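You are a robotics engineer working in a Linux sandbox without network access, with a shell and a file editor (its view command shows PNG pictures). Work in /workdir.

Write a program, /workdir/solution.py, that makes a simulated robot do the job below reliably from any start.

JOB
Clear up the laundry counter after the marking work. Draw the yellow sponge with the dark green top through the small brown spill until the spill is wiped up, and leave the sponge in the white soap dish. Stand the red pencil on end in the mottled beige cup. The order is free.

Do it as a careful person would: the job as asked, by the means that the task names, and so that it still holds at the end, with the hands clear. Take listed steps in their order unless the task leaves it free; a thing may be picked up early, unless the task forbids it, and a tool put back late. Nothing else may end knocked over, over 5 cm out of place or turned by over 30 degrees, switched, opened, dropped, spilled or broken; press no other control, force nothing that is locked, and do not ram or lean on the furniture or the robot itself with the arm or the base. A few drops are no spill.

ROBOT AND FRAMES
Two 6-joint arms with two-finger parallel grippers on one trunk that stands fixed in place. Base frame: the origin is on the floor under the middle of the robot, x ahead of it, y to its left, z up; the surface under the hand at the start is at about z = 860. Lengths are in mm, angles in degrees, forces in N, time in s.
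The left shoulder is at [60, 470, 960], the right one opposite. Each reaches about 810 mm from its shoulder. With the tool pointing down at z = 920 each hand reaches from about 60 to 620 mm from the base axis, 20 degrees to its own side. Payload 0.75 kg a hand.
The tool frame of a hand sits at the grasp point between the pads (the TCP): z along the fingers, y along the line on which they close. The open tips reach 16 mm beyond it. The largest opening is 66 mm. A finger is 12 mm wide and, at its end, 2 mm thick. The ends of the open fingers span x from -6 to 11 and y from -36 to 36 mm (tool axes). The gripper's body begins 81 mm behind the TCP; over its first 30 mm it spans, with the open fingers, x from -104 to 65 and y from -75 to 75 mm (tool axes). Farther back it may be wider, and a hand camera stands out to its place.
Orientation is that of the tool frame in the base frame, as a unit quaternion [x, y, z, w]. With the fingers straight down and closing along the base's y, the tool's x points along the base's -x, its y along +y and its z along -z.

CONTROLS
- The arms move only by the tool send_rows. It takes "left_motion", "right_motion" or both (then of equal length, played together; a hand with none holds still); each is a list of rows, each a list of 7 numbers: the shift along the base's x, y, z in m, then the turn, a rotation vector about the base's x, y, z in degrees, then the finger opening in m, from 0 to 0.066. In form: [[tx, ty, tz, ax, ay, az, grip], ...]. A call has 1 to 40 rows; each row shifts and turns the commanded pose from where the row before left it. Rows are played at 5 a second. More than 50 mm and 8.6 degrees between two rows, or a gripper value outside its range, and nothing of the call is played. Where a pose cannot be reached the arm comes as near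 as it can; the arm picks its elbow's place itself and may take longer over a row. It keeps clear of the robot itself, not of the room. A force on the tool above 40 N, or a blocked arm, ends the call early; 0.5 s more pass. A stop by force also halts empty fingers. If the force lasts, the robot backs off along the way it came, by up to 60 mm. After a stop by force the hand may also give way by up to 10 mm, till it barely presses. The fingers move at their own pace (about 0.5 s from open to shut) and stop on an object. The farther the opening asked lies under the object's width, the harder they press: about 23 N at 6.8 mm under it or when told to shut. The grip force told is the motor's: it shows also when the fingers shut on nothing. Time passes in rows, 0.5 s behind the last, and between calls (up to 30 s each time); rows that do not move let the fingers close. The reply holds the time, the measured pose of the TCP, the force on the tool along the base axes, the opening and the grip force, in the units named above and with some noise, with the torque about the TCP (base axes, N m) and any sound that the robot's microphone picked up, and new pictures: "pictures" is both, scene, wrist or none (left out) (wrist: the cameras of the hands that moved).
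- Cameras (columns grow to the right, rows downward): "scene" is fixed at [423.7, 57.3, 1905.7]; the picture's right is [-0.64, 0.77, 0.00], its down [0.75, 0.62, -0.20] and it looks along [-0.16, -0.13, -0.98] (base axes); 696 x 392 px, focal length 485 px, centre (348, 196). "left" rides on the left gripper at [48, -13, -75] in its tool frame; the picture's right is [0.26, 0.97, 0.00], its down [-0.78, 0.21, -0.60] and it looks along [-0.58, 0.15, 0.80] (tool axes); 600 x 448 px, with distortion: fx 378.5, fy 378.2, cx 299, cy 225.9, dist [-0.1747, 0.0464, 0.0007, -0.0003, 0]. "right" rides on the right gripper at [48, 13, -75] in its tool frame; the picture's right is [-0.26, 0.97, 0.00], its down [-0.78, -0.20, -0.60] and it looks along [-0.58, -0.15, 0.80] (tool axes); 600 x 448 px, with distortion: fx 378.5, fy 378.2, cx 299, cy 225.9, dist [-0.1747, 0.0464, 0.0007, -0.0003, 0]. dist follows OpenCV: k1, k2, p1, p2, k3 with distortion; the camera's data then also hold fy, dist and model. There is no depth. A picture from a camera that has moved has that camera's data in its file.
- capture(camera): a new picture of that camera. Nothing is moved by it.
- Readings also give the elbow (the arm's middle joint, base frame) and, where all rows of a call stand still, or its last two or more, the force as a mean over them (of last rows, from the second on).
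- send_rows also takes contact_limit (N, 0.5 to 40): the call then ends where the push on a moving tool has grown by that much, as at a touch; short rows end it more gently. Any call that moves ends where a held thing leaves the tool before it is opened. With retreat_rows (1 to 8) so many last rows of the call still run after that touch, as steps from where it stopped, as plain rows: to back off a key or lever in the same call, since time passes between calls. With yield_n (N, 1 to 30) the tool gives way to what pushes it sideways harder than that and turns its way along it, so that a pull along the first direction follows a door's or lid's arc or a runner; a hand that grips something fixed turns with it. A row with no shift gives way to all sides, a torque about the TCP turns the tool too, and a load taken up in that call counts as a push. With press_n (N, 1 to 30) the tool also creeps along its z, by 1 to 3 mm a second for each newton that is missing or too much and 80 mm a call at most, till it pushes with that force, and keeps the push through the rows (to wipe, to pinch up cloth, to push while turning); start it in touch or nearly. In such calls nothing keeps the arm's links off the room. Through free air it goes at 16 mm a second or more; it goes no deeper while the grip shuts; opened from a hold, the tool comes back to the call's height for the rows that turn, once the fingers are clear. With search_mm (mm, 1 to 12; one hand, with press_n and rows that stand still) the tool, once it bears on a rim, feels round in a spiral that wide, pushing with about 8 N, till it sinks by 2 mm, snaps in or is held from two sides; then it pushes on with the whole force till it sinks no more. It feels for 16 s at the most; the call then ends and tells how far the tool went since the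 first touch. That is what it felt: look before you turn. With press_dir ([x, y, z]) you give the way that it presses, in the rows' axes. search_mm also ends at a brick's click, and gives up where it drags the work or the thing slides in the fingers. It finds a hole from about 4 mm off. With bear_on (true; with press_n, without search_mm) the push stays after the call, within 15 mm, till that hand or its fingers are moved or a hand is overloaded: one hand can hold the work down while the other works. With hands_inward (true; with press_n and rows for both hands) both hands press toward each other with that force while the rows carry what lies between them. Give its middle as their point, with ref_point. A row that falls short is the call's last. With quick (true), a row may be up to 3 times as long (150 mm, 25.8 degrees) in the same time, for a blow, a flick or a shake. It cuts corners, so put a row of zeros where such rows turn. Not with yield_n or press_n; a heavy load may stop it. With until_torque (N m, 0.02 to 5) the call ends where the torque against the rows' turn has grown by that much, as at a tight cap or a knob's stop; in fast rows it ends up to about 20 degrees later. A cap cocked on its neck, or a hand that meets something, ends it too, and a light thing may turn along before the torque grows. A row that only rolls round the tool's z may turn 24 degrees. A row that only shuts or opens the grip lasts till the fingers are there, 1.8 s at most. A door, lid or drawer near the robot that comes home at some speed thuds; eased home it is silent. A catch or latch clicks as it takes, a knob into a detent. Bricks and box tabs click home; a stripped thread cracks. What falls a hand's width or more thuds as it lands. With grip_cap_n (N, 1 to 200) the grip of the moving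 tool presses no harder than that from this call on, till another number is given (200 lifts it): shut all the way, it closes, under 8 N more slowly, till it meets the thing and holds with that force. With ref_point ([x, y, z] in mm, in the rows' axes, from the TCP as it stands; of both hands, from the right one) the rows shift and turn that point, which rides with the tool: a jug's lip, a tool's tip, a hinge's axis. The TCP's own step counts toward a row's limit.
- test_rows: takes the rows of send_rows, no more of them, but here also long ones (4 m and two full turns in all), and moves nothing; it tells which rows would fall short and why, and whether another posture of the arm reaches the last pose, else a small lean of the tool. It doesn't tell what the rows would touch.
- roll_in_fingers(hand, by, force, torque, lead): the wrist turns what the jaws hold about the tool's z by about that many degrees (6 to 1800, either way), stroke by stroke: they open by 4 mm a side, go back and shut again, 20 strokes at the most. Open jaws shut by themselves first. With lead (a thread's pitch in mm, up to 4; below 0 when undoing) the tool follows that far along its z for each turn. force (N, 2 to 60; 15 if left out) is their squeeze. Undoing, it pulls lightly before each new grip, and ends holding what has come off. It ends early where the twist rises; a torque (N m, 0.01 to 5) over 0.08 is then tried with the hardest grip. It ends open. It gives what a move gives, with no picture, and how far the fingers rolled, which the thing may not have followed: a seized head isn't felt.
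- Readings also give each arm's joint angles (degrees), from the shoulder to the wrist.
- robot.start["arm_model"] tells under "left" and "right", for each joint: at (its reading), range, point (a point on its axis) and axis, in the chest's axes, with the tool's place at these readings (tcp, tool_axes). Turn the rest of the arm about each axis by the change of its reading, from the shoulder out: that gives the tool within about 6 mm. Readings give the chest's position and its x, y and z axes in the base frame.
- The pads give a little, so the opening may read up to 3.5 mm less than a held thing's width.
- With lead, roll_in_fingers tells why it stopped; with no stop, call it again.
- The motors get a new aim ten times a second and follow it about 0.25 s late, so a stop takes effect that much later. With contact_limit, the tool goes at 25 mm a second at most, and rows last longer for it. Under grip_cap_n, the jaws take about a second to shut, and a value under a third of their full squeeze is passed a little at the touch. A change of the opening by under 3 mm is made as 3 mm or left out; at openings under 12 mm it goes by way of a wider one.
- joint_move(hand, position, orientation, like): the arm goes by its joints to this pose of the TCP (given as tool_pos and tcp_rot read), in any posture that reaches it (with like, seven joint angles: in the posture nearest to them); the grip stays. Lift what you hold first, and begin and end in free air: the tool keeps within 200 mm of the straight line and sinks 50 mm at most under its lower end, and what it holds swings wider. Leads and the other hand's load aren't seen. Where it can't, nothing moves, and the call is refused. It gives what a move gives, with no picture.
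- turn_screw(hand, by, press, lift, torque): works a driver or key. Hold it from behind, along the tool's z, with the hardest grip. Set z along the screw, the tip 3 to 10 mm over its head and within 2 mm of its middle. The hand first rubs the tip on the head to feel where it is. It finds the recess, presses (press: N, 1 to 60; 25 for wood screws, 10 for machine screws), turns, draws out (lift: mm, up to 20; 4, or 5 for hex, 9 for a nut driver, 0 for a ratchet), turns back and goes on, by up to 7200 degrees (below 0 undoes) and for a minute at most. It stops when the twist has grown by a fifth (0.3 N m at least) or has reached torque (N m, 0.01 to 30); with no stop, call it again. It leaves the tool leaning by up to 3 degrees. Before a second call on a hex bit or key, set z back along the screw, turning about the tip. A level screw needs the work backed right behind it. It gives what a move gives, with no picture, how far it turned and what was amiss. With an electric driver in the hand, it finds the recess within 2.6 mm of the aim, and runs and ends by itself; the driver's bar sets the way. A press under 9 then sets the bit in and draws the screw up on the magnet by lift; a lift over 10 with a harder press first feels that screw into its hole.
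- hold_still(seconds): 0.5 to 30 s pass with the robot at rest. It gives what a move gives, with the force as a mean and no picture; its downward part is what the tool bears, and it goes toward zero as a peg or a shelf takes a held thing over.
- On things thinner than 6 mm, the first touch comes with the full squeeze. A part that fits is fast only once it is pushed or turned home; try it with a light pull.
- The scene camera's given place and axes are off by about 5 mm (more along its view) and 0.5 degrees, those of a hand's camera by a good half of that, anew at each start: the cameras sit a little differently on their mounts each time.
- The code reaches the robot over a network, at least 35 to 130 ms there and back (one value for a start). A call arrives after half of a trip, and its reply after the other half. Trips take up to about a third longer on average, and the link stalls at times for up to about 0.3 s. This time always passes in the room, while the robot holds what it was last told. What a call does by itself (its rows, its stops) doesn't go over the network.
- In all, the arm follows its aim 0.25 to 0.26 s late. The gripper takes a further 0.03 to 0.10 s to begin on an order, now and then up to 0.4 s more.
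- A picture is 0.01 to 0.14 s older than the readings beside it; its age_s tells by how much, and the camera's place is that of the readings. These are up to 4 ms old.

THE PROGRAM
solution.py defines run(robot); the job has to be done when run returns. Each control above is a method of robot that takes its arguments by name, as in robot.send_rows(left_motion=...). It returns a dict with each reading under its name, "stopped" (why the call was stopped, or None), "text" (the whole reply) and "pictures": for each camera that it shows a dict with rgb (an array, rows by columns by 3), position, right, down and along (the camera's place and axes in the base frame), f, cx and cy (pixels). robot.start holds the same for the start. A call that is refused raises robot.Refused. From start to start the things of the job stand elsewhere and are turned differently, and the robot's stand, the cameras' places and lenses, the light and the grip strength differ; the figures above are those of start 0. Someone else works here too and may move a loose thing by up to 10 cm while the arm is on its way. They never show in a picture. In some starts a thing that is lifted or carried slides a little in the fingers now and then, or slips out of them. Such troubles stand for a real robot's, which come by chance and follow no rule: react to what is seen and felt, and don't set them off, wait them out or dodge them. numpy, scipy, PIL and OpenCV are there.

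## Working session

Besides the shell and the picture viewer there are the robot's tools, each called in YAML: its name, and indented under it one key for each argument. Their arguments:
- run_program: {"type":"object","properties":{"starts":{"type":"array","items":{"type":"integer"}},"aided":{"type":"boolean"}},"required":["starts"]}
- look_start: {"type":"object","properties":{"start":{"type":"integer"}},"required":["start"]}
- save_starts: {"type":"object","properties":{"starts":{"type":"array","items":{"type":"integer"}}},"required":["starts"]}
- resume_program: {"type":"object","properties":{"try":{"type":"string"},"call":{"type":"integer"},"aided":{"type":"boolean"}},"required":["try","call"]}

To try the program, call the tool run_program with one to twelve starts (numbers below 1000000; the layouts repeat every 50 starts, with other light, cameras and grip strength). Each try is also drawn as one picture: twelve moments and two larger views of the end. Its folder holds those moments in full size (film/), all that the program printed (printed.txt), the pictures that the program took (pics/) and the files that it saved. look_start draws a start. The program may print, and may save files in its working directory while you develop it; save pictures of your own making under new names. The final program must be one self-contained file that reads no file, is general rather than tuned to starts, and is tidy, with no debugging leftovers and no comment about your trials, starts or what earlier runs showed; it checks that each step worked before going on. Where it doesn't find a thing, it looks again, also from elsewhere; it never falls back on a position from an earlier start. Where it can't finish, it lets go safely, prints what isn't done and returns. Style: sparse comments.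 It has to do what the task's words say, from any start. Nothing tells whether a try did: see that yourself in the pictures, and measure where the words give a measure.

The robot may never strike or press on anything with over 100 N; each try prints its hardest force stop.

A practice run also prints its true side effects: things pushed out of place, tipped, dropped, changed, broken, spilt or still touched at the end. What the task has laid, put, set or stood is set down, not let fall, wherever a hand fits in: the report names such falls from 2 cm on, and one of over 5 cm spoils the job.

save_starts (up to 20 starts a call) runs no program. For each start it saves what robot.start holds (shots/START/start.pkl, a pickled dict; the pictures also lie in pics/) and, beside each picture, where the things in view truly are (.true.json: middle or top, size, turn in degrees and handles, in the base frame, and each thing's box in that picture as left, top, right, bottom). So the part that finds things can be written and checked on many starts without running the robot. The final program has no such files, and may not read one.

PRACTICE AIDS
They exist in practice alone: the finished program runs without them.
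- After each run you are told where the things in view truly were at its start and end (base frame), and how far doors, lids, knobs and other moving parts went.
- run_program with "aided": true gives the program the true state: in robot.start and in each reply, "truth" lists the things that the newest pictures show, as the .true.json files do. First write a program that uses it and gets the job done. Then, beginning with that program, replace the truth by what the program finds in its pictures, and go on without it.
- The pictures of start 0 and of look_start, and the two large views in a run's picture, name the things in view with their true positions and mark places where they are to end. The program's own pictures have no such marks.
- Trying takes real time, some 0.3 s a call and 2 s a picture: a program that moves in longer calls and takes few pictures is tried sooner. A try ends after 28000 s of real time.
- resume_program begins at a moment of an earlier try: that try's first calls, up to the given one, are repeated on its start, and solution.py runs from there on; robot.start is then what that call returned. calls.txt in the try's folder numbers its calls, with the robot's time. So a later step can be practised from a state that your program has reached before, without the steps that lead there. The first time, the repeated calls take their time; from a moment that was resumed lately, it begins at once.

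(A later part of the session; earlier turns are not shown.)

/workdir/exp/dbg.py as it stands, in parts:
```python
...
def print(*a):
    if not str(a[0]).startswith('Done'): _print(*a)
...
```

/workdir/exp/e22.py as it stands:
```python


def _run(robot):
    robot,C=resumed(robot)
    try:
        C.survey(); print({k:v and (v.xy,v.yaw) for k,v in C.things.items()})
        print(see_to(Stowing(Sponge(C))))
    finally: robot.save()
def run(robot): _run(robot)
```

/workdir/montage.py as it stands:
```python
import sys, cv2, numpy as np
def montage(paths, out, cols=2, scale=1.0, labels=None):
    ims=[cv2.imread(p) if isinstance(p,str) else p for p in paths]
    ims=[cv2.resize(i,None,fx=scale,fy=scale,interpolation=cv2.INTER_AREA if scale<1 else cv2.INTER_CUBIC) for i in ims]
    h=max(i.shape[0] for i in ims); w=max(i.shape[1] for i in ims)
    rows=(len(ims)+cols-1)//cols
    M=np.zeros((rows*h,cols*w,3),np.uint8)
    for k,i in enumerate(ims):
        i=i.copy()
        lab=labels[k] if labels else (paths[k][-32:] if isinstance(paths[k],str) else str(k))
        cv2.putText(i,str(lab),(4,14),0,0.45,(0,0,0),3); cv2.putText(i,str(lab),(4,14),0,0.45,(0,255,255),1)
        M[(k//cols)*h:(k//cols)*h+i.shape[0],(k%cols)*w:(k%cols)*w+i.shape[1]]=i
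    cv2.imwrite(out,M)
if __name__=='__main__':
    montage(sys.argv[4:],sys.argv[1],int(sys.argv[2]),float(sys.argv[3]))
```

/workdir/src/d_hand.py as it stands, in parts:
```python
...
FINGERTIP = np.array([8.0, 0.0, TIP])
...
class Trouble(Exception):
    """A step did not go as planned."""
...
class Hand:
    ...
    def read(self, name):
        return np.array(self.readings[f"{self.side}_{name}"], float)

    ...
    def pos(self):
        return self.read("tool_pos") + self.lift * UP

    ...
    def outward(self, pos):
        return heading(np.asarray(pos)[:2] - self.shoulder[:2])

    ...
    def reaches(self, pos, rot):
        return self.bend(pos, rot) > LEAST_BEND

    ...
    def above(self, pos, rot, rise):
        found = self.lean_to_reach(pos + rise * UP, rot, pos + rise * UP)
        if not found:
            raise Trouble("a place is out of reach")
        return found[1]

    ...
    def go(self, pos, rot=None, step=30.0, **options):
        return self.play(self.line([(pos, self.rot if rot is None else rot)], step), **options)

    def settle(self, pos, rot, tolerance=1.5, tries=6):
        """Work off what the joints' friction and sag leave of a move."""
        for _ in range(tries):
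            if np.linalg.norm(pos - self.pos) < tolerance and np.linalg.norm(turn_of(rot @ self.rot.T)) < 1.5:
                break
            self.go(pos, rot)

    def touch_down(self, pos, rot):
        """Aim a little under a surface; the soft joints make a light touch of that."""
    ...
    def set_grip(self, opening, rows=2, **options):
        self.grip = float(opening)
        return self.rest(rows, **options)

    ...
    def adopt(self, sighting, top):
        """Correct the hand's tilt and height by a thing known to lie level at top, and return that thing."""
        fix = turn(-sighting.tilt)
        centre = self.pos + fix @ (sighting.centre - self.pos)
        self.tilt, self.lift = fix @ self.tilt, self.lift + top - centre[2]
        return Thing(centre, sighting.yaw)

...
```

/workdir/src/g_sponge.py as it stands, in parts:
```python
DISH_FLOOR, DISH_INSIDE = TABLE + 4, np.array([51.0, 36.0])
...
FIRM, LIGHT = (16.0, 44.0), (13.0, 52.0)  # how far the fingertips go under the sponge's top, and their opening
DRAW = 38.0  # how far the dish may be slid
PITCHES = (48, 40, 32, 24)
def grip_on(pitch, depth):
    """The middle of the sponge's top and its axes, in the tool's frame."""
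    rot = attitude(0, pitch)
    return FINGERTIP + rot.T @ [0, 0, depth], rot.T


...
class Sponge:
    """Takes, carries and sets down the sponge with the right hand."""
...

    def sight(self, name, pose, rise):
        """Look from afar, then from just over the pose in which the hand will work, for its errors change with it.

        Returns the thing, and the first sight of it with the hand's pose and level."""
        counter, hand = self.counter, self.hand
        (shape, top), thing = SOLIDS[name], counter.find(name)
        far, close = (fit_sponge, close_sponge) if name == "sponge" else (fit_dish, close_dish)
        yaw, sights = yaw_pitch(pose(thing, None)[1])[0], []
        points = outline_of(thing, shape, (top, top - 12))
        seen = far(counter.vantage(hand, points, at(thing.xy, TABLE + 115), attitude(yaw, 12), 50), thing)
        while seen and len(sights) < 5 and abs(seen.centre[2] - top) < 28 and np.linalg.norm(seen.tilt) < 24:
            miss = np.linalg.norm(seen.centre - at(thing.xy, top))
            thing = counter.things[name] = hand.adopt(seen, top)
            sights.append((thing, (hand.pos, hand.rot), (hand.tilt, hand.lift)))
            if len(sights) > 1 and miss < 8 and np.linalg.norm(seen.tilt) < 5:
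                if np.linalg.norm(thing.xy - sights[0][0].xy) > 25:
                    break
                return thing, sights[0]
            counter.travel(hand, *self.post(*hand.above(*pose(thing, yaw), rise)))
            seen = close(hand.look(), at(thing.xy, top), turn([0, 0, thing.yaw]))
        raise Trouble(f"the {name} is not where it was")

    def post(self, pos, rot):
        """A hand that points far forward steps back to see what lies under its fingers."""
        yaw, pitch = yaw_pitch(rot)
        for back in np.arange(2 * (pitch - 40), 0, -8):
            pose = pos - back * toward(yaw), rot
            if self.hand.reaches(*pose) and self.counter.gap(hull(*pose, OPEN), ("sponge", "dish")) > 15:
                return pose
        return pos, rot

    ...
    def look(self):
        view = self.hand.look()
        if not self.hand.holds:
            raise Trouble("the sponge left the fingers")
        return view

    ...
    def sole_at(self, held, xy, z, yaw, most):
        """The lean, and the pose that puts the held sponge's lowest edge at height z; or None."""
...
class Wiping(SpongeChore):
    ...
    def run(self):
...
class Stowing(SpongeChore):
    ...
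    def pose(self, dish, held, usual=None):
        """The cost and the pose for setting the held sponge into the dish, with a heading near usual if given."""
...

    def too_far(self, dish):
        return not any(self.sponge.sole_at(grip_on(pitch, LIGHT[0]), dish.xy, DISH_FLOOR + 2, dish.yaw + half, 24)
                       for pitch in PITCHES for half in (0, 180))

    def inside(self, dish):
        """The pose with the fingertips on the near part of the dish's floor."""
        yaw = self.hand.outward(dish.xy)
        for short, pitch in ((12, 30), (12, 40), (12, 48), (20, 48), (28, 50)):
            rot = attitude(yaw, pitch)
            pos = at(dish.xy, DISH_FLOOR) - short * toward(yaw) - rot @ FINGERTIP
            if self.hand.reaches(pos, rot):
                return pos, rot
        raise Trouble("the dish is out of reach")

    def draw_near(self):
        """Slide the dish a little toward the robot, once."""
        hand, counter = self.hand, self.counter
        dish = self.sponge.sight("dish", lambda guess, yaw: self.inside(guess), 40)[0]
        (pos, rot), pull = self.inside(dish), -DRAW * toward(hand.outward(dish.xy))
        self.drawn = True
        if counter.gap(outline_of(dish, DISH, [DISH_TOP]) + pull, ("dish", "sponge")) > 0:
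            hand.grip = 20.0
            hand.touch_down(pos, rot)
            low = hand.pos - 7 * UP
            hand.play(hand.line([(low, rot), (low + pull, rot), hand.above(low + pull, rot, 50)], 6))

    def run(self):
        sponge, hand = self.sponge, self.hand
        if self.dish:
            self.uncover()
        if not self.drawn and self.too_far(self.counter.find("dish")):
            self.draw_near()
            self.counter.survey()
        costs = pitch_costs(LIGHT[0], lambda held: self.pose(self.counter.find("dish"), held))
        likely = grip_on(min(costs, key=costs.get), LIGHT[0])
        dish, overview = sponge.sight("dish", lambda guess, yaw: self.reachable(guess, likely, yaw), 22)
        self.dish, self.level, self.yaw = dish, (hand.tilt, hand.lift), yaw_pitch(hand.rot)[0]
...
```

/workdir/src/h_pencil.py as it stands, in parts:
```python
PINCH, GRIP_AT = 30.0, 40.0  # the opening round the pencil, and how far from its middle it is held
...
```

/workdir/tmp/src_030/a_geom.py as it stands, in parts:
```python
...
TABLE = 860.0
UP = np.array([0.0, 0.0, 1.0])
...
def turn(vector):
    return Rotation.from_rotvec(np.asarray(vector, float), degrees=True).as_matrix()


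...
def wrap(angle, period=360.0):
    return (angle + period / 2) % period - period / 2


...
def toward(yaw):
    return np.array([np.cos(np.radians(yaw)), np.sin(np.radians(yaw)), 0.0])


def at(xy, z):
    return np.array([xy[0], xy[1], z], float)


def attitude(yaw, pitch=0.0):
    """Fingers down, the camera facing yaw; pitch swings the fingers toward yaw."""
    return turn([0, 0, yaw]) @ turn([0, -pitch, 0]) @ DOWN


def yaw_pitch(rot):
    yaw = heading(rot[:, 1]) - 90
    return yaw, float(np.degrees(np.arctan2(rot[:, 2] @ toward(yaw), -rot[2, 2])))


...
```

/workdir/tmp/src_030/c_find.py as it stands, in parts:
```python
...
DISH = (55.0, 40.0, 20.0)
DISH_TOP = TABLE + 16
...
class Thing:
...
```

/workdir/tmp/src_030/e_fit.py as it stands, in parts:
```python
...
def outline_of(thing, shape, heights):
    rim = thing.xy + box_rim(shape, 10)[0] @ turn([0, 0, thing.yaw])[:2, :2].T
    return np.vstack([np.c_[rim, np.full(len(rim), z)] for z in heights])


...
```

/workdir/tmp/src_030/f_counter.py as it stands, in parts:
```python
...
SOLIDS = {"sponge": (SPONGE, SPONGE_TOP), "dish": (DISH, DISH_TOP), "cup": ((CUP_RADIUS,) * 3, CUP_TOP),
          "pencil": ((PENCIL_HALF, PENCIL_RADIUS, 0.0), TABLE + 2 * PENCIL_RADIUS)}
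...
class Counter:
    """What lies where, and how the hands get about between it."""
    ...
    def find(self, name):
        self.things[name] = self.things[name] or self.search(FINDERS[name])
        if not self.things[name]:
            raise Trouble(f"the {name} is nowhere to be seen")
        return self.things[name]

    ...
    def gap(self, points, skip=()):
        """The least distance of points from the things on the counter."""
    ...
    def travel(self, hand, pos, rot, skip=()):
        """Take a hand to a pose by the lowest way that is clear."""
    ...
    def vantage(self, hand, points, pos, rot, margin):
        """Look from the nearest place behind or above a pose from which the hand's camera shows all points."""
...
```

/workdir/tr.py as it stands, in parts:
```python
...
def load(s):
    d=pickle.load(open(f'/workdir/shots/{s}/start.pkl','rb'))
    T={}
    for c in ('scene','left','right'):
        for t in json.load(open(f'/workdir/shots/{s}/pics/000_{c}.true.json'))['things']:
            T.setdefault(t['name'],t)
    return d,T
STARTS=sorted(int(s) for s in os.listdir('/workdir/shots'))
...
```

```bash
cd /workdir && cat src/h_pencil.py src/w_run.py; cat exp/dbg.py exp/full.py; cat mkresume.py
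```

```text
PINCH, GRIP_AT = 30.0, 40.0  # the opening round the pencil, and how far from its middle it is held
HANG = PENCIL_HALF + GRIP_AT
HOVER, BOTTOM = 32.0, CUP_FLOOR + 2 - CUP_TOP  # heights of its lower end over the cup's rim
PAD = np.array([3.0, 0.0, TIP - PENCIL_RADIUS])


class Standing:
    """The left hand takes the pencil near one end and swings it upright; the right one watches it go in."""
    task = "standing the pencil in the cup"

    def __init__(self, counter):
        self.counter, self.hand, self.watcher = counter, counter.left, counter.right
        self.held = self.taken_from = None
        self.stood = False

    def grasp(self, pencil):
        """The best pose with the fingertips on the counter and the pencil's long end under the camera."""
        hand, options = self.hand, []
        for yaw in (pencil.yaw, pencil.yaw + 180):
            spot = at(pencil.xy, TABLE + PENCIL_RADIUS) + GRIP_AT * toward(yaw)
            for pitch in (0, -15):
                for roll in (0, 12, -12):
                    rot = turn(roll * toward(yaw)) @ attitude(yaw, pitch)
                    found = hand.lean_to_reach(spot + 10 * UP - rot @ PAD, rot, spot, 32)
                    if found:
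                        rot = found[1][1]
                        pos = spot - rot @ PAD
                        pos[2] += TABLE - (pos + fingers(2 * PENCIL_RADIUS) @ rot.T)[:, 2].min()
                        gap = self.counter.gap(hull(pos, rot, PINCH), ("pencil",))
                        cost = (2 * max(0, 20 - gap) + 60 * abs(rot[2, 1]) + 0.3 * abs(yaw_pitch(rot)[1] + 5)
                                + max(0, self.counter.front + 20 - spot[0]) + 0.04 * abs(wrap(yaw - hand.outward(spot)))
                                + 0.04 * abs(wrap(yaw - yaw_pitch(hand.rot)[0])))
                        options.append((cost, (pos, rot)))
        if not options:
            raise Trouble("the pencil is out of reach")
        return min(options, key=first)[1]

    def sight(self):
        hand, guess = self.hand, self.counter.find("pencil")
        pos, rot = self.grasp(guess)
        points = outline_of(guess, (PENCIL_HALF, 15.0, 0.0), (TABLE,))
        view = self.counter.vantage(hand, points, at(guess.xy, TABLE + 110), attitude(yaw_pitch(rot)[0], 0), 30)
        pencil = find_pencil(view, region(guess.xy, 60))
        if not pencil:
            raise Trouble("the pencil is not where it was")
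        self.counter.shift_all(pencil.xy - guess.xy)
        self.counter.things["pencil"] = pencil
        pos, rot = self.grasp(pencil)
        self.counter.travel(hand, *hand.above(pos, rot, 38), ("pencil",))
        pencil = fit_pencil(hand.look(), pencil, yaw_pitch(rot)[0])
        if not pencil:
            raise Trouble("the pencil is not where it was")
        self.counter.things["pencil"] = pencil
        return pencil

    def take(self):
        hand = self.hand
        self.taken_from = self.grasp(self.sight())
        hand.grip = PINCH
        hand.touch_down(*self.taken_from)
        hand.set_grip(0, 3)
        if not (hand.holds and 6 < hand.width < 12):
            raise Trouble("the fingers missed the pencil")
        self.hold(-toward(yaw_pitch(hand.rot)[0]))
        self.counter.things["pencil"] = None
        hand.go(*hand.above(hand.pos, hand.rot, 25), step=10)

    def hold(self, way):
        """Note the way in which the long end points from the fingers."""
        self.held = way @ self.hand.rot
        self.hand.load = [PAD + np.linspace(HANG - 2 * PENCIL_HALF, HANG, 14)[:, None] * self.held]

    def let_go(self):
        self.held, self.hand.load = None, []
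        self.hand.set_grip(PINCH, 4)

    def put_back(self):
        hand, (pos, rot) = self.hand, self.taken_from
        way = rot @ self.held
        rot = turn(np.degrees(np.arcsin(-way[2])) * toward(heading(way) - 90)) @ rot
        self.counter.travel(hand, *hand.above(pos, rot, 30))
        hand.go(pos - 3 * UP, rot, step=6)
        self.let_go()

    def upright(self, rim, yaw, slant, heights):
        """Poses with the pencil's end at heights over the rim, on a slanting line through the middle of the cup."""
        rot = attitude(yaw, 90 - slant - np.degrees(np.arctan2(self.held[2], self.held[0])))
        way = rot @ self.held
        return [(rim - 40 * UP + way * ((z + 40) / way[2] - HANG) - rot @ PAD, rot) for z in heights]

    def approach(self, rim):
        """The heading and slant with which the pencil goes into the cup."""
        hand, options = self.hand, []
        for swing, slant in itertools.product(range(-80, 81, 10), (0, 6, 12, 18)):
            yaw = hand.outward(rim) + swing
            poses = self.upright(rim, yaw, slant, (HOVER + 15, 0, BOTTOM))
            postures = [hand.posture(*pose) for pose in poses]
            if min(map(hand.kin.margin, postures)) > 8 and all(hand.reaches(*pose) for pose in poses):
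                points = hull(*poses[-1], PINCH)
                gap = min(self.counter.gap(points, ("cup",)), points[:, 2].min() - TABLE)
                bend, twist = min(joints[4] for joints in postures), max(abs(joints[3]) for joints in postures)
                cost = (0.5 * slant + max(0, yaw_pitch(poses[0][1])[1] - 86) + 2 * max(0, 35 - gap) + max(0, 35 - bend)
                        + 0.1 * (abs(swing) + twist) + 0.3 * max(0, 90 - wrap(self.watcher.outward(rim) - yaw)))
                options.append((cost, yaw, slant))
        if not options:
            raise Trouble("the cup is out of reach")
        return min(options)[1:]

    def posts(self, cup):
        """Two poses from which the watching hand sees the cup and the pencil over it."""
        watcher, busy = self.watcher, hull(self.hand.pos, self.hand.rot, PINCH)
        busy, aim, options = np.vstack([busy, busy - 100 * UP]), at(cup.xy, CUP_TOP + 25), []
        for swing in range(-40, 41, 10):
            yaw = watcher.outward(cup.xy) + swing
            for distance, pitch in itertools.product(range(300, 560, 20), (22, 30, 38)):
                rot = attitude(yaw, pitch)
                pos = aim - distance * rot @ watcher.eye_rot[:, 2] - rot @ watcher.eye_pos
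                if watcher.reaches(pos, rot):
                    points = hull(pos, rot, OPEN)
                    apart = np.linalg.norm(points[::3, None] - busy[::3], axis=2).min()
                    if apart > 70 and self.counter.gap(points) > 30:
                        hidden = max(0, 65 - abs(wrap(yaw - yaw_pitch(self.hand.rot)[0])))
                        options.append((distance + 2 * pitch + 10 * hidden + 0.3 * abs(swing), swing, (pos, rot)))
                        break
        pairs = [(a[0] + b[0], [a[2], b[2]]) for a in options for b in options if b[1] - a[1] >= 30]
        if not pairs:
            raise Trouble("there is no place to look from")
        return min(pairs, key=first)[1]

    def watch(self, post):
        """The watching hand's view from a post, and the cup in it."""
        self.counter.travel(self.watcher, *post)
        view, guess = self.watcher.look(), self.counter.things["cup"]
        cup = fit_cup(view, guess)
        if not cup or np.linalg.norm(cup.xy - guess.xy) > 45:
            raise Trouble("the cup is not where it was")
        return view, cup

    def line_up(self):
        """Bring the pencil over the cup; the way in, and the cup as the watching hand sees it."""
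        hand, counter, cup = self.hand, self.counter, self.counter.find("cup")
        rim = at(cup.xy, CUP_TOP)
        yaw, slant = self.approach(rim)
        counter.travel(hand, *self.upright(rim, yaw, slant, [HOVER])[0])
        posts = self.posts(cup)
        for _ in range(4):
            sights = [self.watch(post) for post in posts]
            seen = hanging_pencil([seen_from(view, cup.centre, cup.rot) for view, cup in sights])
            if not hand.holds:
                raise Trouble("the pencil left the fingers")
            if seen:
                end, way = seen
                self.hold(way)
                rim = hand.pos + hand.rot @ PAD + HANG * way - end
                over, *way_in = self.upright(rim, yaw, slant, (HOVER, 12, BOTTOM))
                near = np.linalg.norm((over[0] - hand.pos)[:2]) < 24 and np.linalg.norm(turn_of(over[1] @ hand.rot.T)) < 9
                hand.play(hand.line([(hand.pos + max(0, 15 - end[2]) * UP, hand.rot), over], 12))
                if near:
                    return way_in, sights[-1][1]
        raise Trouble("the pencil could not be lined up with the cup")

    def run(self):
        hand = self.hand
        if not hand.load:
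            self.take()
        (mouth, bottom), cup = self.line_up()
        hand.settle(*mouth, tolerance=2.5, tries=3)
        if hand.go(*bottom, step=7) or not pencil_in_cup(self.watcher.look(), cup):
            hand.go(*hand.above(*mouth, 25), step=12)
            raise Trouble("the pencil did not go into the cup")
        hand.settle(*bottom, tolerance=2.5, tries=2)
        self.let_go()
        hand.go(*hand.above(hand.pos - 55 * toward(yaw_pitch(hand.rot)[0]), hand.rot, 25), step=10)
        self.stood = pencil_in_cup(self.watcher.look(), cup)

    def done(self):
        pencil, cup = self.counter.things["pencil"], self.counter.find("cup")
        if self.hand.load or pencil and (not self.taken_from or np.linalg.norm(pencil.xy - cup.xy) > 80):
            self.stood = False
        elif not self.stood:
            self.stood = pencil_in_cup(*self.watch(self.posts(cup)[1]))
            self.counter.park(self.watcher)
        return self.stood

    def recover(self):
        if not (self.hand.load and self.hand.holds):
            self.let_go()
            self.counter.withdraw(self.hand)

    def give_up(self):
        if self.hand.load and self.hand.holds:
            self.put_back()
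        self.recover()


def attempt(step, *arguments):
    """The step's result, or None where it ran into trouble."""
    try:
        return step(*arguments) or False
    except Trouble as trouble:
        print(f"Trouble: {trouble}.")


def see_to(chore, tries=6):
    """Work at a chore till a fresh look at the counter shows it done; else put down what is held."""
    for left in range(tries, -1, -1):
        done = None if attempt(chore.counter.survey) is None else attempt(chore.done)
        if done:
            return True
        if left and done is not None and attempt(chore.run) is None:
            attempt(chore.recover)
    attempt(chore.give_up)
    attempt(chore.counter.survey)
    return False


def run(robot):
    counter = Counter(robot)
    attempt(counter.get_ready)
    sponge = Sponge(counter)
    stowing = Stowing(sponge)
    done = {chore.task: see_to(chore) for chore in (Wiping(sponge), stowing, Standing(counter))}
    done[stowing.task] = done[stowing.task] and see_to(stowing)
    for task in done:
        print(f"{'Done' if done[task] else 'Not done'}: {task}.")


import pickle, traceback
np.set_printoptions(precision=1,suppress=True,linewidth=200)
LOG=[]; OUT=[]
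def note(*a): OUT.append(' '.join(map(str,a)))
def keep(tag,v,**extra):
    v.__dict__.update(extra); LOG.append((tag,v))
def truth(rd,name): return [t for t in rd.get('truth',[]) if t['name']==name]
class Spy:
    def __init__(s,r): s.r=r; s.start=r.start; s.Refused=r.Refused; s.calls=[]
    def __getattr__(s,n):
        f=getattr(s.r,n)
        def g(**k):
            o=f(**k); s.calls.append((n,k,{a:b for a,b in o.items() if a!='pictures'}))
            odd=[(a,o[a]) for a in o if 'reach' in a or 'clear' in a or 'short' in a]
            if odd or o.get('stopped'): (note if 'left the tool' in str(o.get('stopped')) else print)('   !!',len(s.calls),str(odd)[:150],str(o.get('stopped'))[:110])
            return o
        return g
    def save(s):
        pickle.dump(({a:b for a,b in s.start.items() if a!='pictures'},s.calls),open('calls.pkl','wb'))
        pickle.dump([(t,{k:x for k,x in v.__dict__.items() if k!='tone'}) for t,v in LOG],open('log.pkl','wb'))
        open('notes.txt','w').write('\n'.join(OUT)+'\n')
_print=print
def print(*a):
    if not str(a[0]).startswith('Done'): _print(*a)
def caller(): return '/'.join(f.name for f in traceback.extract_stack()[-5:-2])
_look=Hand.look
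def _l(self):
    v=_look(self); keep(caller(),v,truth=self.readings.get('truth'),tool=(self.pos,self.rot),eye=(self.eye_pos,self.eye_rot),side=self.side)
    note(len(LOG)-1,'call',len(self.robot.calls),LOG[-1][0],self.side,self.pos,np.round(yaw_pitch(self.rot)),self.width,self.read('gripper_force')); return v
Hand.look=_l
_picture=Counter.picture
def _p(self):
    v=_picture(self); keep('scene',v); note(len(LOG)-1,'call',len(self.robot.calls),'scene'); return v
Counter.picture=_p
def _wrap(name):
    f=globals()[name]
    def g(*a,**k):
        r=f(*a,**k); a[0].args=(name,)+tuple((x.xy,x.yaw) if isinstance(x,Thing) else x for x in a[1:])
        if (name.startswith('close_') or name=='fit_held') and r: note('    ',name,'shift',(r.centre-a[1])@a[2],turn_of(a[2].T@r.rot),round(r.score,2))
        else: note('    ',name,r and {k:np.round(x,2) for k,x in r.__dict__.items() if k not in('rot','xy' if hasattr(r,'centre') else '')})
        return r
    globals()[name]=g
for _n in [n for n in list(globals()) if n.startswith(('fit_','close_')) and n not in('fit_outline','fit_close')]: _wrap(_n)
_pu=pushed_up
def pushed_up(*a):
    r=_pu(*a); note('     pushed_up',round(r[0],1),r[1])
    if r[0]>=3: print('  * rim',round(r[0],1),r[1][:2])
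    return r
_play=Hand.play
def _pl(self,poses,**k):
    C=_C[0] if _C else None
    if C is not None:
        pts=[hull(*p,self.grip,self.load) for p in poses]
        w=min(C.walls[cells_of(p)].min() for p in pts); c=min(np.maximum(C.clutter[cells_of(p)],p[:,2]-CLUTTER_TOP).min() for p in pts)
        if min(w,c)<8: note('   ROOM',caller(),self.side,'walls %.0f clutter %.0f'%(w,c))
    return _play(self,poses,**k)
Hand.play=_pl
_C=[]
_init=Counter.__init__
def _i(self,r): _init(self,r); _C.append(self)
Counter.__init__=_i


_run=run
def run(robot):
    robot=Spy(robot)
    try: _run(robot)
    finally:
        robot.save(); print('calls',len(robot.calls))
def _trace(cls,name):
    f=getattr(cls,name)
    def g(self,*a,**k):
        note('>>',cls.__name__,name,'call',len(self.counter.robot.calls) if hasattr(self,'counter') else len(self.robot.calls))
        if name in('nudge','search','draw_near','tip_over'): print('  *',name)
        r=f(self,*a,**k)
        if name=='done': note('   done ->',r)
        return r
    setattr(cls,name,g)
for _c,_ns in ((Wiping,'run done'),(Stowing,'run done land seat nudge draw_near uncover'),(Standing,'run done take line_up put_back recover'),(Sponge,'take let_go put_back recover'),(Counter,'search')):
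    for _n in _ns.split(): _trace(_c,_n)
_attempt=attempt
def attempt(step,*a):
    def g(*a):
        try: return step(*a)
        except Trouble as t: note('TROUBLE',t); raise
    return _attempt(g,*a)
"""mkresume.py RUN -> exp/state.py : resumed(robot) gives (Spy robot, Counter) in a resume_program"""
from lib import *
run=sys.argv[1]; st,calls=pickle.load(open(f'runs/{run}/calls.pkl','rb')); V=views(run)
eyes={v.side:[x.tolist() for x in v.eye] for v in V if hasattr(v,'eye')}
open('exp/state.py','w').write(f'''

ARM_MODEL={st['arm_model']!r}
EYES={eyes!r}
def resumed(robot):
    robot=Spy(robot); start=dict(robot.start); start['arm_model']=ARM_MODEL
    start['pictures']={{c:robot.r.capture(camera=c)['pictures'][c] for c in('left','right')}}
    robot.start=start; C=Counter(robot)
    for h in(C.left,C.right):
        h.eye_pos,h.eye_rot=map(np.array,EYES[h.side]); h.grip=min(OPEN,h.width+0.2)
    return robot,C
''')
```

resume_program:
  try: "028_start24"
  call: 55

```text
start 24: the program ran to its end; ended at 286 s after 101 calls; force stops 0; side effects: none; picture: runs/031_start24/film.png
truly, at the start (base frame, mm): sponge middle [386.0, -20.0, 876.0]; soap dish middle [667.0, -138.0, 868.0], turned -26.0 degrees; eye pencil middle [404.0, 133.0, 864.0], turned 148.0 degrees; brush cup middle [410.0, 253.0, 905.0], turned -22.0 degrees; ultrasonic cleaner start button middle [571.0, 320.0, 909.0], slid to -0.0 (shut 0.0, open 4.0); ultrasonic cleaner lid middle [658.0, 360.0, 984.0], turned to -0.0 degrees (shut 0.0, open 105.0)
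truly, at the end (base frame, mm): sponge middle [412.0, -18.0, 876.0]; soap dish middle [671.0, -77.0, 868.0], turned -26.0 degrees; eye pencil middle [404.0, 133.0, 864.0], turned 148.0 degrees; brush cup middle [410.0, 253.0, 905.0], turned -22.0 degrees; green wiping cloth middle [462.0, -422.0, 863.0], its own corners [[363.0, -318.0, 863.0], [357.0, -516.0, 863.0], [556.0, -522.0, 864.0], [562.0, -325.0, 865.0]], 100% lying open; mixing cup middle [470.0, 600.0, 903.0], turned -90.0 degrees; ultrasonic cleaner start button middle [571.0, 320.0, 909.0], slid to -0.0 (shut 0.0, open 4.0); towel warmer door middle [627.0, -661.0, 1059.0], turned to 0.0 degrees (shut 0.0, open 110.0)
truly, parts that move: ultrasonic cleaner start button slides from 0 (shut) to 4 (open) mm: -0 at the start, -0 to -0 on the way, -0 at the end; ultrasonic cleaner lid turns from 0 (shut) to 105 (open) degrees: -0 at the start, -0 to -0 on the way, -0 at the end; towel warmer door turns from 0 (shut) to 110 (open) degrees: 0 at the start, 0 to 0 on the way, 0 at the end; battery charger spring contact slides from 0 (shut) to 4 (open) mm: -0 at the start, -0 to -0 on the way, -0 at the end; cleaning cupboard right door turns from 0 (shut) to 100 (open) degrees: 0 at the start, 0 to 0 on the way, 0 at the end; hand vacuum power button slides from 0 (shut) to 2 (open) mm: -0 at the start, -0 to -0 on the way, -0 at the end
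{'sponge': (array([412., -14.]), 72.0), 'dish': (array([668., -70.]), 156.0), 'pencil': (array([402.6, 136.1]), 57.773402589254964), 'cup': (array([407.7, 255.9]), 0.0)}
  * draw_near
Trouble: the dish is not where it was.
  * draw_near
Trouble: the dish is not where it was.
  * draw_near
Trouble: the dish is not where it was.
  * draw_near
Trouble: the dish is not where it was.
  * draw_near
Trouble: the dish is not where it was.
  * draw_near
Trouble: the dish is not where it was.
False
```

```bash
cd /workdir && cat runs/031_start24/notes.txt | head -60; cat m.py; cat lib.py
```

```text
0 call 2 scene
1 call 3 scene
>> Stowing done call 3
   done -> False
>> Stowing run call 3
>> Stowing draw_near call 3
2 call 5 draw_near/sight/vantage right [ 563.1 -140.6  989.8] [34. 23.] 65.6 0.0
     fit_dish {'yaw': np.float64(152.09), 'score': np.float64(0.77), 'centre': array([678.4, -77.8, 871.6]), 'tilt': array([-3.1, -1. , -0.1])}
3 call 7 g/draw_near/sight right [644.9 -89.4 918.2] [33. 48.] 65.6 0.1
     close_dish shift [10.   6.9  2.7] [-5.1 -1.1  2.3] 0.71
4 call 9 g/draw_near/sight right [635.6 -95.1 925.2] [33. 49.] 65.6 0.1
     close_dish None
TROUBLE the dish is not where it was
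>> Sponge recover call 9
   ROOM survey/park/travel right walls 4 clutter 118
5 call 14 scene
>> Stowing done call 14
   done -> False
>> Stowing run call 14
>> Stowing draw_near call 14
6 call 16 draw_near/sight/vantage right [ 564.3 -143.8  990.8] [33. 23.] 65.6 0.0
     fit_dish {'yaw': np.float64(152.44), 'score': np.float64(0.75), 'centre': array([673.1, -80.2, 866.6]), 'tilt': array([-4.8,  1.4, -0. ])}
7 call 18 g/draw_near/sight right [637.8 -93.2 920.2] [33. 52.] 65.6 0.1
     close_dish shift [11.  -2.2  2. ] [-1.  -0.1  0.8] 0.84
8 call 20 g/draw_near/sight right [637.2 -82.1 916.9] [34. 48.] 65.6 0.1
     close_dish shift [ 0.5 10.8  1.4] [-3.3 -0.6  0.9] 0.68
9 call 22 g/draw_near/sight right [634.1 -92.1 923.1] [33. 48.] 65.6 0.1
     close_dish shift [ -1.2 -10.2  -3.6] [ 3.3  0.4 -0.8] 0.88
10 call 24 g/draw_near/sight right [634.7 -83.2 918.7] [34. 48.] 65.6 0.2
     close_dish shift [ 1.1 10.8  2.4] [-3.6 -0.2  0.4] 0.69
11 call 26 g/draw_near/sight right [633.  -91.4 924.6] [33. 49.] 65.6 0.1
     close_dish shift [ -1.3 -10.2  -3.4] [ 3.7  0.1 -0.3] 0.89
TROUBLE the dish is not where it was
>> Sponge recover call 26
   ROOM survey/park/travel right walls 6 clutter 115
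12 call 31 scene
>> Stowing done call 31
   done -> False
>> Stowing run call 31
>> Stowing draw_near call 31
13 call 33 draw_near/sight/vantage right [ 557.8 -141.9  991.6] [33. 23.] 65.6 0.1
     fit_dish {'yaw': np.float64(152.5), 'score': np.float64(0.77), 'centre': array([672.9, -79.4, 866.3]), 'tilt': array([-4.2,  1.6, -0. ])}
14 call 35 g/draw_near/sight right [641.  -92.5 918. ] [33. 52.] 65.6 0.2
     close_dish shift [11.2 -2.7  1.9] [-1.1 -0.1  0.9] 0.86
15 call 37 g/draw_near/sight right [638.6 -83.5 917.5] [34. 48.] 65.6 0.0
     close_dish shift [ 0.2 10.6  0.9] [-3.4 -0.3  0.7] 0.68
16 call 39 g/draw_near/sight right [634.  -90.5 929. ] [34. 49.] 65.6 0.0
     close_dish shift [-67.7 -36.8 -33.9] [-22.   -5.7   3. ] 0.54
TROUBLE the dish is not where it was
>> Sponge recover call 39
   ROOM survey/park/travel right walls 6 clutter 118
17 call 44 scene
>> Stowing done call 44
   done -> False
>> Stowing run call 44
>> Stowing draw_near call 44
18 call 46 draw_near/sight/vantage right [ 561.  -141.8  993.8] [33. 24.] 65.6 0.1
     fit_dish {'yaw': np.float64(152.72), 'score': np.float64(0.76), 'centre': array([672.5, -79.1, 867. ]), 'tilt': array([-4.2,  1.6, -0. ])}
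19 call 48 g/draw_near/sight right [639.6 -91.6 918.3] [33. 52.] 65.6 0.0
     close_dish shift [11.1 -2.2  1.7] [-1.   0.1  0.5] 0.88
from lib import *
ims=[];L=[]
for a in sys.argv[3:]:
    run,_,sel=a.partition(':'); log=pickle.load(open(sorted(glob.glob(f'runs/{run}*/log.pkl'))[0],'rb'))
    for k in (eval(sel) if sel else range(len(log))):
        tag,d=log[k]; im=d['rgb'][...,::-1].copy()
        for u in d.get('dbg',[]): cv2.circle(im,tuple(np.int32(np.clip(u,-999,2000)*16)),24,(255,0,255),-1,16,4)
        ims.append(im); L.append(f'{run[-7:]} {k} {tag}')
montage(ims,'tmp/m.png',int(sys.argv[1]),float(sys.argv[2]),L)
import glob,pickle,json,sys
exec(''.join(open(f).read() for f in sorted(glob.glob('/workdir/src/[a-w]_*.py'))))
from montage import montage
np.set_printoptions(precision=1,suppress=True,linewidth=200)
def loadpic(path):
    d=json.load(open(path.replace('.png','.json'))); d['rgb']=cv2.imread(path)[...,::-1].copy(); return d
def views(run):
    out=[]
    for tag,d in pickle.load(open(sorted(glob.glob(f'/workdir/runs/{run}*/log.pkl'))[0],'rb')):
        v=View.__new__(View); v.__dict__.update(d); v.tone=tones(v.rgb); v.tag=tag; out.append(v)
    return out
```

```bash
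cd /workdir && python m.py 3 0.8 "031_start24:[1,2,3,4,7,8]"
```

```text
(no output)
```

View /workdir/tmp/m.png

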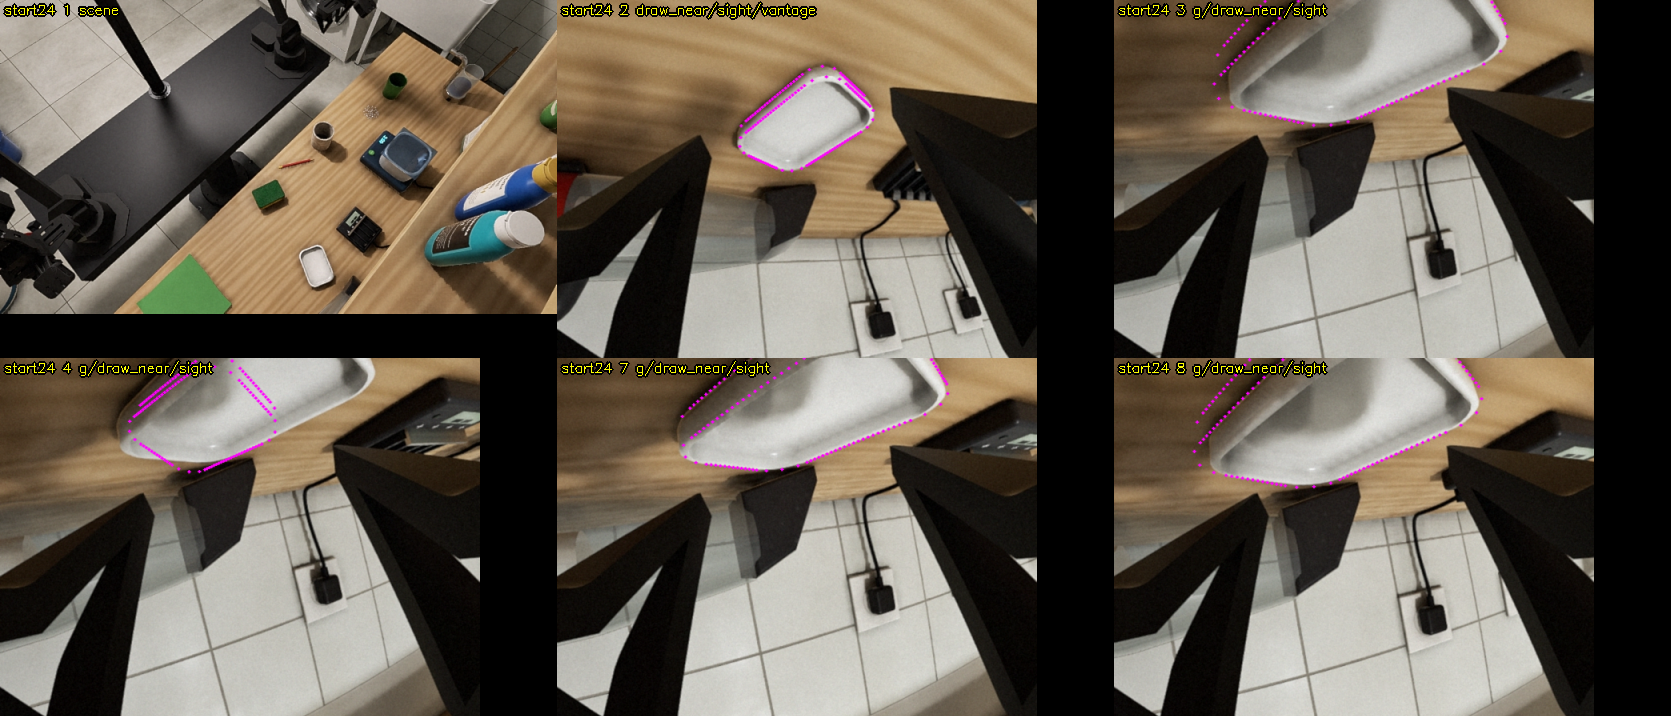

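```bash
cd /workdir && python - <<'EOF'
p='src/g_sponge.py'; s=open(p).read()
old=s[s.index("    def sight(self, name, pose, rise):"):s.index("    def post(self, pos, rot):")]
new='''    def accept(self, name, seen):
        """Note a thing as the hand has seen it, and with it the hand's own level."""
        top = SOLIDS[name][1]
        if not seen or abs(seen.centre[2] - top) > 28 or np.linalg.norm(seen.tilt) > 24:
            raise Trouble(f"the {name} is not where it was")
        self.counter.things[name] = self.hand.adopt(seen, top)
        return self.counter.things[name]

    def glance(self, name, yaw):
        (shape, top), thing = SOLIDS[name], self.counter.find(name)
        points = outline_of(thing, shape, (top, top - 12))
        view = self.counter.vantage(self.hand, points, at(thing.xy, TABLE + 115), attitude(yaw, 12), 50)
        return self.accept(name, (fit_sponge if name == "sponge" else fit_dish)(view, thing))

    def sight(self, name, pose, rise):
        """Look from afar, then from just over the pose in which the hand will work, for its errors change with it.

        Returns the thing, and the first sight of it with the hand's pose and level."""
        hand, close = self.hand, close_sponge if name == "sponge" else close_dish
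        yaw = yaw_pitch(pose(self.counter.find(name), None)[1])[0]
        thing = self.glance(name, yaw)
        overview = thing, (hand.pos, hand.rot), (hand.tilt, hand.lift)
        for _ in range(4):
            expected = at(thing.xy, SOLIDS[name][1])
            self.counter.travel(hand, *self.post(*hand.above(*pose(thing, yaw), rise)))
            seen = close(hand.look(), expected, turn([0, 0, thing.yaw]))
            thing = self.accept(name, seen)
            if np.linalg.norm(thing.xy - overview[0].xy) > 25:
                break
            if np.linalg.norm(seen.centre - expected) < 8 and np.linalg.norm(seen.tilt) < 5:
                return thing, overview
        raise Trouble(f"the {name} is not where it was")

'''
s=s.replace(old,new)
s=s.replace('''        dish = self.sponge.sight("dish", lambda guess, yaw: self.inside(guess), 40)[0]
''','''        dish = self.sponge.glance("dish", hand.outward(counter.find("dish").xy))
''')
s=s.replace('''            hand.grip = 20.0
            hand.touch_down(pos, rot)''','''            hand.grip = 20.0
            counter.travel(hand, *hand.above(pos, rot, 35))
            hand.touch_down(pos, rot)''')
open(p,'w').write(s)
EOF
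./build.sh exp/dbg.py exp/full.py exp/state.py exp/e22.py
```

```text
1920 solution.py
```

resume_program:
  try: "028_start24"
  call: 55

```text
start 24: the program ran to its end; ended at 286 s after 71 calls; force stops 0; side effects: none; picture: runs/032_start24/film.png
truly, at the start (base frame, mm): sponge middle [386.0, -20.0, 876.0]; soap dish middle [667.0, -138.0, 868.0], turned -26.0 degrees; eye pencil middle [404.0, 133.0, 864.0], turned 148.0 degrees; brush cup middle [410.0, 253.0, 905.0], turned -22.0 degrees; ultrasonic cleaner start button middle [571.0, 320.0, 909.0], slid to -0.0 (shut 0.0, open 4.0); ultrasonic cleaner lid middle [658.0, 360.0, 984.0], turned to -0.0 degrees (shut 0.0, open 105.0)
truly, at the end (base frame, mm): sponge middle [412.0, -18.0, 876.0]; soap dish middle [655.0, -93.0, 868.0], turned -36.0 degrees; eye pencil middle [404.0, 133.0, 864.0], turned 148.0 degrees; brush cup middle [410.0, 253.0, 905.0], turned -22.0 degrees; mixing cup middle [470.0, 600.0, 903.0], turned -90.0 degrees; green wiping cloth middle [462.0, -422.0, 863.0], its own corners [[363.0, -318.0, 863.0], [357.0, -516.0, 863.0], [556.0, -522.0, 864.0], [562.0, -325.0, 865.0]], 100% lying open; ultrasonic cleaner start button middle [571.0, 320.0, 909.0], slid to -0.0 (shut 0.0, open 4.0)
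truly, parts that move: ultrasonic cleaner start button slides from 0 (shut) to 4 (open) mm: -0 at the start, -0 to -0 on the way, -0 at the end; ultrasonic cleaner lid turns from 0 (shut) to 105 (open) degrees: -0 at the start, -0 to -0 on the way, -0 at the end; towel warmer door turns from 0 (shut) to 110 (open) degrees: 0 at the start, 0 to 0 on the way, 0 at the end; hand vacuum power button slides from 0 (shut) to 2 (open) mm: -0 at the start, -0 to -0 on the way, -0 at the end; battery charger spring contact slides from 0 (shut) to 4 (open) mm: -0 at the start, -0 to -0 on the way, -0 at the end
{'sponge': (array([412., -14.]), 72.0), 'dish': (array([668., -70.]), 156.0), 'pencil': (array([402.6, 136. ]), 57.83591633254428), 'cup': (array([407.7, 255.9]), 0.0)}
  * draw_near
Trouble: the dish is out of reach.
Trouble: the dish is out of reach.
Trouble: the dish is out of reach.
Trouble: the dish is out of reach.
Trouble: the dish is out of reach.
Trouble: the dish is out of reach.
False
```

```bash
cd /workdir && cat p2.py; cat tr.py; grep -c . runs/032_start24/notes.txt; head -20 runs/032_start24/notes.txt
```

```text
from lib import *
from tr import *
class R:
    def __init__(s,d): s.start=d
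def one(s):
    d,T=load(s); C=Counter(R(d)); S=Sponge(C); St=Stowing(S); D=T['soap dish']; rng=np.random.default_rng(s); out=[]
    for k in range(13):
        a=rng.uniform(0,360); r=0 if k==0 else rng.uniform(55,100); xy=np.array(D['centre'][:2])+r*toward(a)[:2]
        if xy[0]>700: continue
        o=toward(C.right.outward(xy))[:2]; res=[]
        for pull in (0,20,35):
            res.append(min(St.pose(Thing(xy-pull*o,D['yaw']),grip_on(p,13))[0] for p in (48,)))
        out.append((s,k,*xy,abs(wrap(D['yaw']-C.right.outward(xy),180)),np.linalg.norm(xy-[60,-470]),*res))
    return out
if __name__=='__main__':
    import multiprocessing as mp
    with mp.Pool(2) as P: A=np.array(sum(P.map(one,STARTS),[]))
    B=A[A[:,1]==0]; M=A[A[:,1]>0]
    print('unmoved',np.sort(B[:,6]).round()); print('dist',np.sort(B[:,5]).round())
    for j,n in((6,0),(7,20),(8,35)): print('pull',n,'>24:',(M[:,j]>27).mean().round(3),'inf',np.isinf(M[:,j]).mean().round(3))
    print(M[np.isinf(M[:,6])][:,2:].round())
import json,pickle,numpy as np,os
def load(s):
    d=pickle.load(open(f'/workdir/shots/{s}/start.pkl','rb'))
    T={}
    for c in ('scene','left','right'):
        for t in json.load(open(f'/workdir/shots/{s}/pics/000_{c}.true.json'))['things']:
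            T.setdefault(t['name'],t)
    return d,T
STARTS=sorted(int(s) for s in os.listdir('/workdir/shots'))
if __name__=='__main__':
  for s in STARTS:
    d,T=load(s)
    o=f"{s:2d} "
    sp=T.get('sponge')
    if sp:
        c=np.array(sp['corners']); e=c[1]-c[0]; e2=c[2]-c[1]
        o+=f"sp {sp['centre']} {np.linalg.norm(e):.0f}x{np.linalg.norm(e2):.0f} y{np.degrees(np.arctan2(e[1],e[0]))%180:.0f} t{sp['top_z']} | "
    for n in ('soap dish','eye pencil','brush cup'):
        t=T.get(n)
        o+= f"{n[:4]} {[int(x) for x in t['centre']]} {[int(x) for x in t['size']]} y{t['yaw']:.0f} | " if t else 'none | '
    u=T.get('ultrasonic cleaner')
    if u: o+=f"us {u['centre']} {u['yaw']}"
    print(o)
  for s in STARTS:
    d,T=load(s); p=d['pictures']['scene']
    print(s,d['left_tool_pos'],d['right_tool_pos'],d['chest position'],p['position'],p['along'],p['f'],p['rgb'].shape, d['pictures']['left']['f'], d['arm_model']['left']['point'][1], set(T)-{'sponge','soap dish','eye pencil','brush cup','ultrasonic cleaner','ultrasonic cleaner lid','ultrasonic cleaner start button'})
76
0 call 2 scene
1 call 3 scene
>> Stowing done call 3
   done -> False
>> Stowing run call 3
>> Stowing draw_near call 3
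2 call 5 draw_near/glance/vantage right [ 565.4 -142.   991.9] [33. 23.] 65.6 0.0
     fit_dish {'yaw': np.float64(152.06), 'score': np.float64(0.72), 'centre': array([678.6, -77.7, 871.4]), 'tilt': array([-3.1, -1. , -0.1])}
3 call 12 scene
4 call 14 sight/glance/vantage right [517.6 -70.9 985.5] [-31.  24.] 66.0 0.1
     fit_dish {'yaw': np.float64(144.48), 'score': np.float64(0.85), 'centre': array([660. , -89.2, 882.6]), 'tilt': array([ 4. , -1.9, -0. ])}
5 call 16 g/run/sight right [616.  -94.5 944. ] [-30.  53.] 66.0 0.1
     close_dish shift [ 8.1 -8.3  4.1] [ 0.7 -1.1  0.6] 0.98
TROUBLE the dish is out of reach
>> Sponge recover call 16
   ROOM survey/park/travel right walls 6 clutter 107
6 call 21 scene
>> Stowing done call 21
   done -> False
>> Stowing run call 21
```

```bash
cd /workdir && cat > p3.py <<'EOF'
from lib import *
from tr import *
class R:
    def __init__(s,d): s.start=d
def lean(S,xy,yaw):
    r=[S.sole_at(grip_on(p,13),xy,DISH_FLOOR+2,yaw+h,32) for p in PITCHES for h in(0,180)]
    return min([x[0] for x in r if x],default=99)
def one(s):
    d,T=load(s); C=Counter(R(d)); S=Sponge(C); D=T['soap dish']; xy=np.array(D['centre'][:2])
    o=C.right.outward(xy); rel=wrap(D['yaw']-o,180)
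    return (s,*xy,np.linalg.norm(xy-[60,-470]),rel,lean(S,xy,D['yaw']),lean(S,xy-35*toward(o)[:2],D['yaw']),lean(S,xy-35*toward(o)[:2],D['yaw']-np.clip(rel,-18,18)))
if __name__=='__main__':
    import multiprocessing as mp
    with mp.Pool(2) as P: A=np.array(P.map(one,STARTS))
    print(A[np.argsort(A[:,5])].round().astype(int))
EOF
python p3.py; ls runs | tr '\n' ' '
```

```text
[[   3  529 -221  531   47    0    0    0]
 [   2  601 -198  606  -48    0    0    0]
 [   6  545 -167  572  -80    0    0    0]
 [   5  548 -257  532  -47    0    0    0]
 [   7  633 -194  636  -36    0    0    0]
 [  10  574 -246  561   80    0    0    0]
 [   9  604 -171  621   31    0    0    0]
 [   8  602 -253  584   -7    0    0    0]
 [  12  595 -360  546   27    0    0    0]
 [  13  482 -234  484  -67    0    0    0]
 [  14  464  -96  551  -53    0    0    0]
 [  11  589 -214  588  -50    0    0    0]
 [  15  610 -244  595   63    0    0    0]
 [  19  557 -218  557  -11    0    0    0]
 [  18  515 -280  493   32    0    0    0]
 [  17  544 -196  556  -21    0    0    0]
 [  31  530 -310  496   71    0    0    0]
 [  28  643 -279  613   59    0    0    0]
 [  30  469 -124  536   53    0    0    0]
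 [  20  608 -174  623  -36    0    0    0]
 [  23  541 -176  564   57    0    0    0]
 [  21  458 -229  465  -19    0    0    0]
 [  26  385 -175  439   -2    0    0    0]
 [  27  525 -134  574  -29    0    0    0]
 [  39  631 -268  606  -22    0    0    0]
 [  38  556 -182  574   57    0    0    0]
 [  37  628 -129  662   39    0    0    0]
 [  36  436 -191  468  -56    0    0    0]
 [  35  585 -150  615  -21    0    0    0]
 [  34  551  -65  636   11    0    0    0]
 [  33  602 -194  608   -3    0    0    0]
 [  32  553  -90  622  -39    0    0    0]
 [  25  596 -112  645   58    4    0    0]
 [  16  573  -92  637  -61    4    0    0]
 [  22  557 -127  604   70    4    0    0]
 [  29  612 -156  635   66    8    0    0]
 [   0  605 -240  592   89   12    0    0]
 [  24  667 -138  692  -55   16    4    0]
 [   4  583 -133  622   85   16    8    0]
 [   1  549 -108  608  -88   16    4    0]]
003_start0 004_start3 005_start3 006_start3 006_start8 007_start3 008_start3 009_start5 010_start3 011_start3 011_start4 012_start3 012_start4 013_start24 013_start4 013_start7 014_start12 014_start24 014_start4 014_start7 015_start12 015_start24 015_start4 016_start12 016_start24 016_start4 016_start7 017_start12 017_start7 018_start16 018_start3 018_start5 019_start11 019_start16 019_start19 019_start20 019_start3 020_start17 020_start2 020_start20 020_start5 021_start24 021_start9 022_start0 022_start24 022_start7 023_start0 023_start1 023_start16 023_start25 023_start29 023_start37 023_start4 023_start7 024_start1 024_start10 024_start11 024_start13 024_start14 024_start15 024_start25 024_start35 024_start6 024_start8 025_start1 025_start25 025_start7 026_start15 026_start25 026_start35 026_start7 027_start11 027_start16 027_start24 027_start4 028_start1 028_start10 028_start15 028_start24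 028_start25 028_start29 029_start1 030_start12 030_start17 030_start18 030_start19 030_start2 030_start20 030_start21 030_start3 030_start5 030_start9 031_start24 032_start24 
```

```bash
cd /workdir && python - <<'EOF'
p='src/g_sponge.py'; s=open(p).read()
old=s[s.index("    def too_far(self, dish):"):s.index("    def run(self):\n        sponge, hand = self.sponge, self.hand\n        if self.dish:")]
new='''    def too_far(self, dish):
        return not any(self.sponge.sole_at(grip_on(pitch, LIGHT[0]), dish.xy, DISH_FLOOR + 2, dish.yaw + half, 20)
                       for pitch in PITCHES for half in (0, 180))

    def astride(self, dish, pitch):
        """The pose with a fingertip on either side of the wall at the dish's near end."""
        out = self.hand.outward(dish.xy)
        rot = attitude(out + wrap(dish.yaw + 90 - out, 180), pitch)
        wall = at(dish.xy, DISH_FLOOR) - (DISH[0] - 2) * toward(out + wrap(dish.yaw - out, 180))
        return wall - rot @ FINGERTIP, rot

    def draw_near(self):
        """Slide and turn the dish a little toward the arm, once."""
        hand, counter, skip = self.hand, self.counter, ("dish", "sponge")
        dish = self.sponge.glance("dish", yaw_pitch(self.astride(counter.find("dish"), 0)[1])[0])
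        out = hand.outward(dish.xy)
        yaw = dish.yaw - np.clip(wrap(dish.yaw - out, 180), -SWIVEL, SWIVEL)
        places = [Thing(dish.xy - share * DRAW * toward(out)[:2], yaw) for share in (1, 0.5, 0)]
        places = [place for place in places if counter.gap(outline_of(place, DISH, [DISH_TOP]), skip) > 0]
        pitches = [pitch for pitch in (24, 32, 40, 48, 54) if hand.reaches(*self.astride(dish, pitch))]
        if not places or not pitches:
            raise Trouble("the dish is out of reach")
        start, end = ((pos + 3 * UP, rot) for pos, rot in (self.astride(d, pitches[0]) for d in (dish, places[0])))
        hand.grip = PINCH
        counter.travel(hand, *hand.above(*start, 35))
        hand.touch_down(*self.astride(dish, pitches[0]))
        hand.lift += start[0][2] - 3 - hand.pos[2]
        hand.settle(*start, tolerance=2, tries=2)
        hand.set_grip(0, 3)
        if hand.holds or hand.width > 1.5:
            self.drawn = True
            hand.go(*end, step=5)
        hand.set_grip(PINCH, 3)
        hand.go(*hand.above(hand.pos, hand.rot, 45), step=10)

'''
s=s.replace(old,new)
s=s.replace("DRAW = 38.0  # how far the dish may be slid","DRAW, SWIVEL = 30.0, 14.0  # how far the dish may be slid and turned")
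open(p,'w').write(s)
EOF
./build.sh exp/dbg.py exp/full.py exp/state.py exp/e22.py
```

```text
1928 solution.py
```

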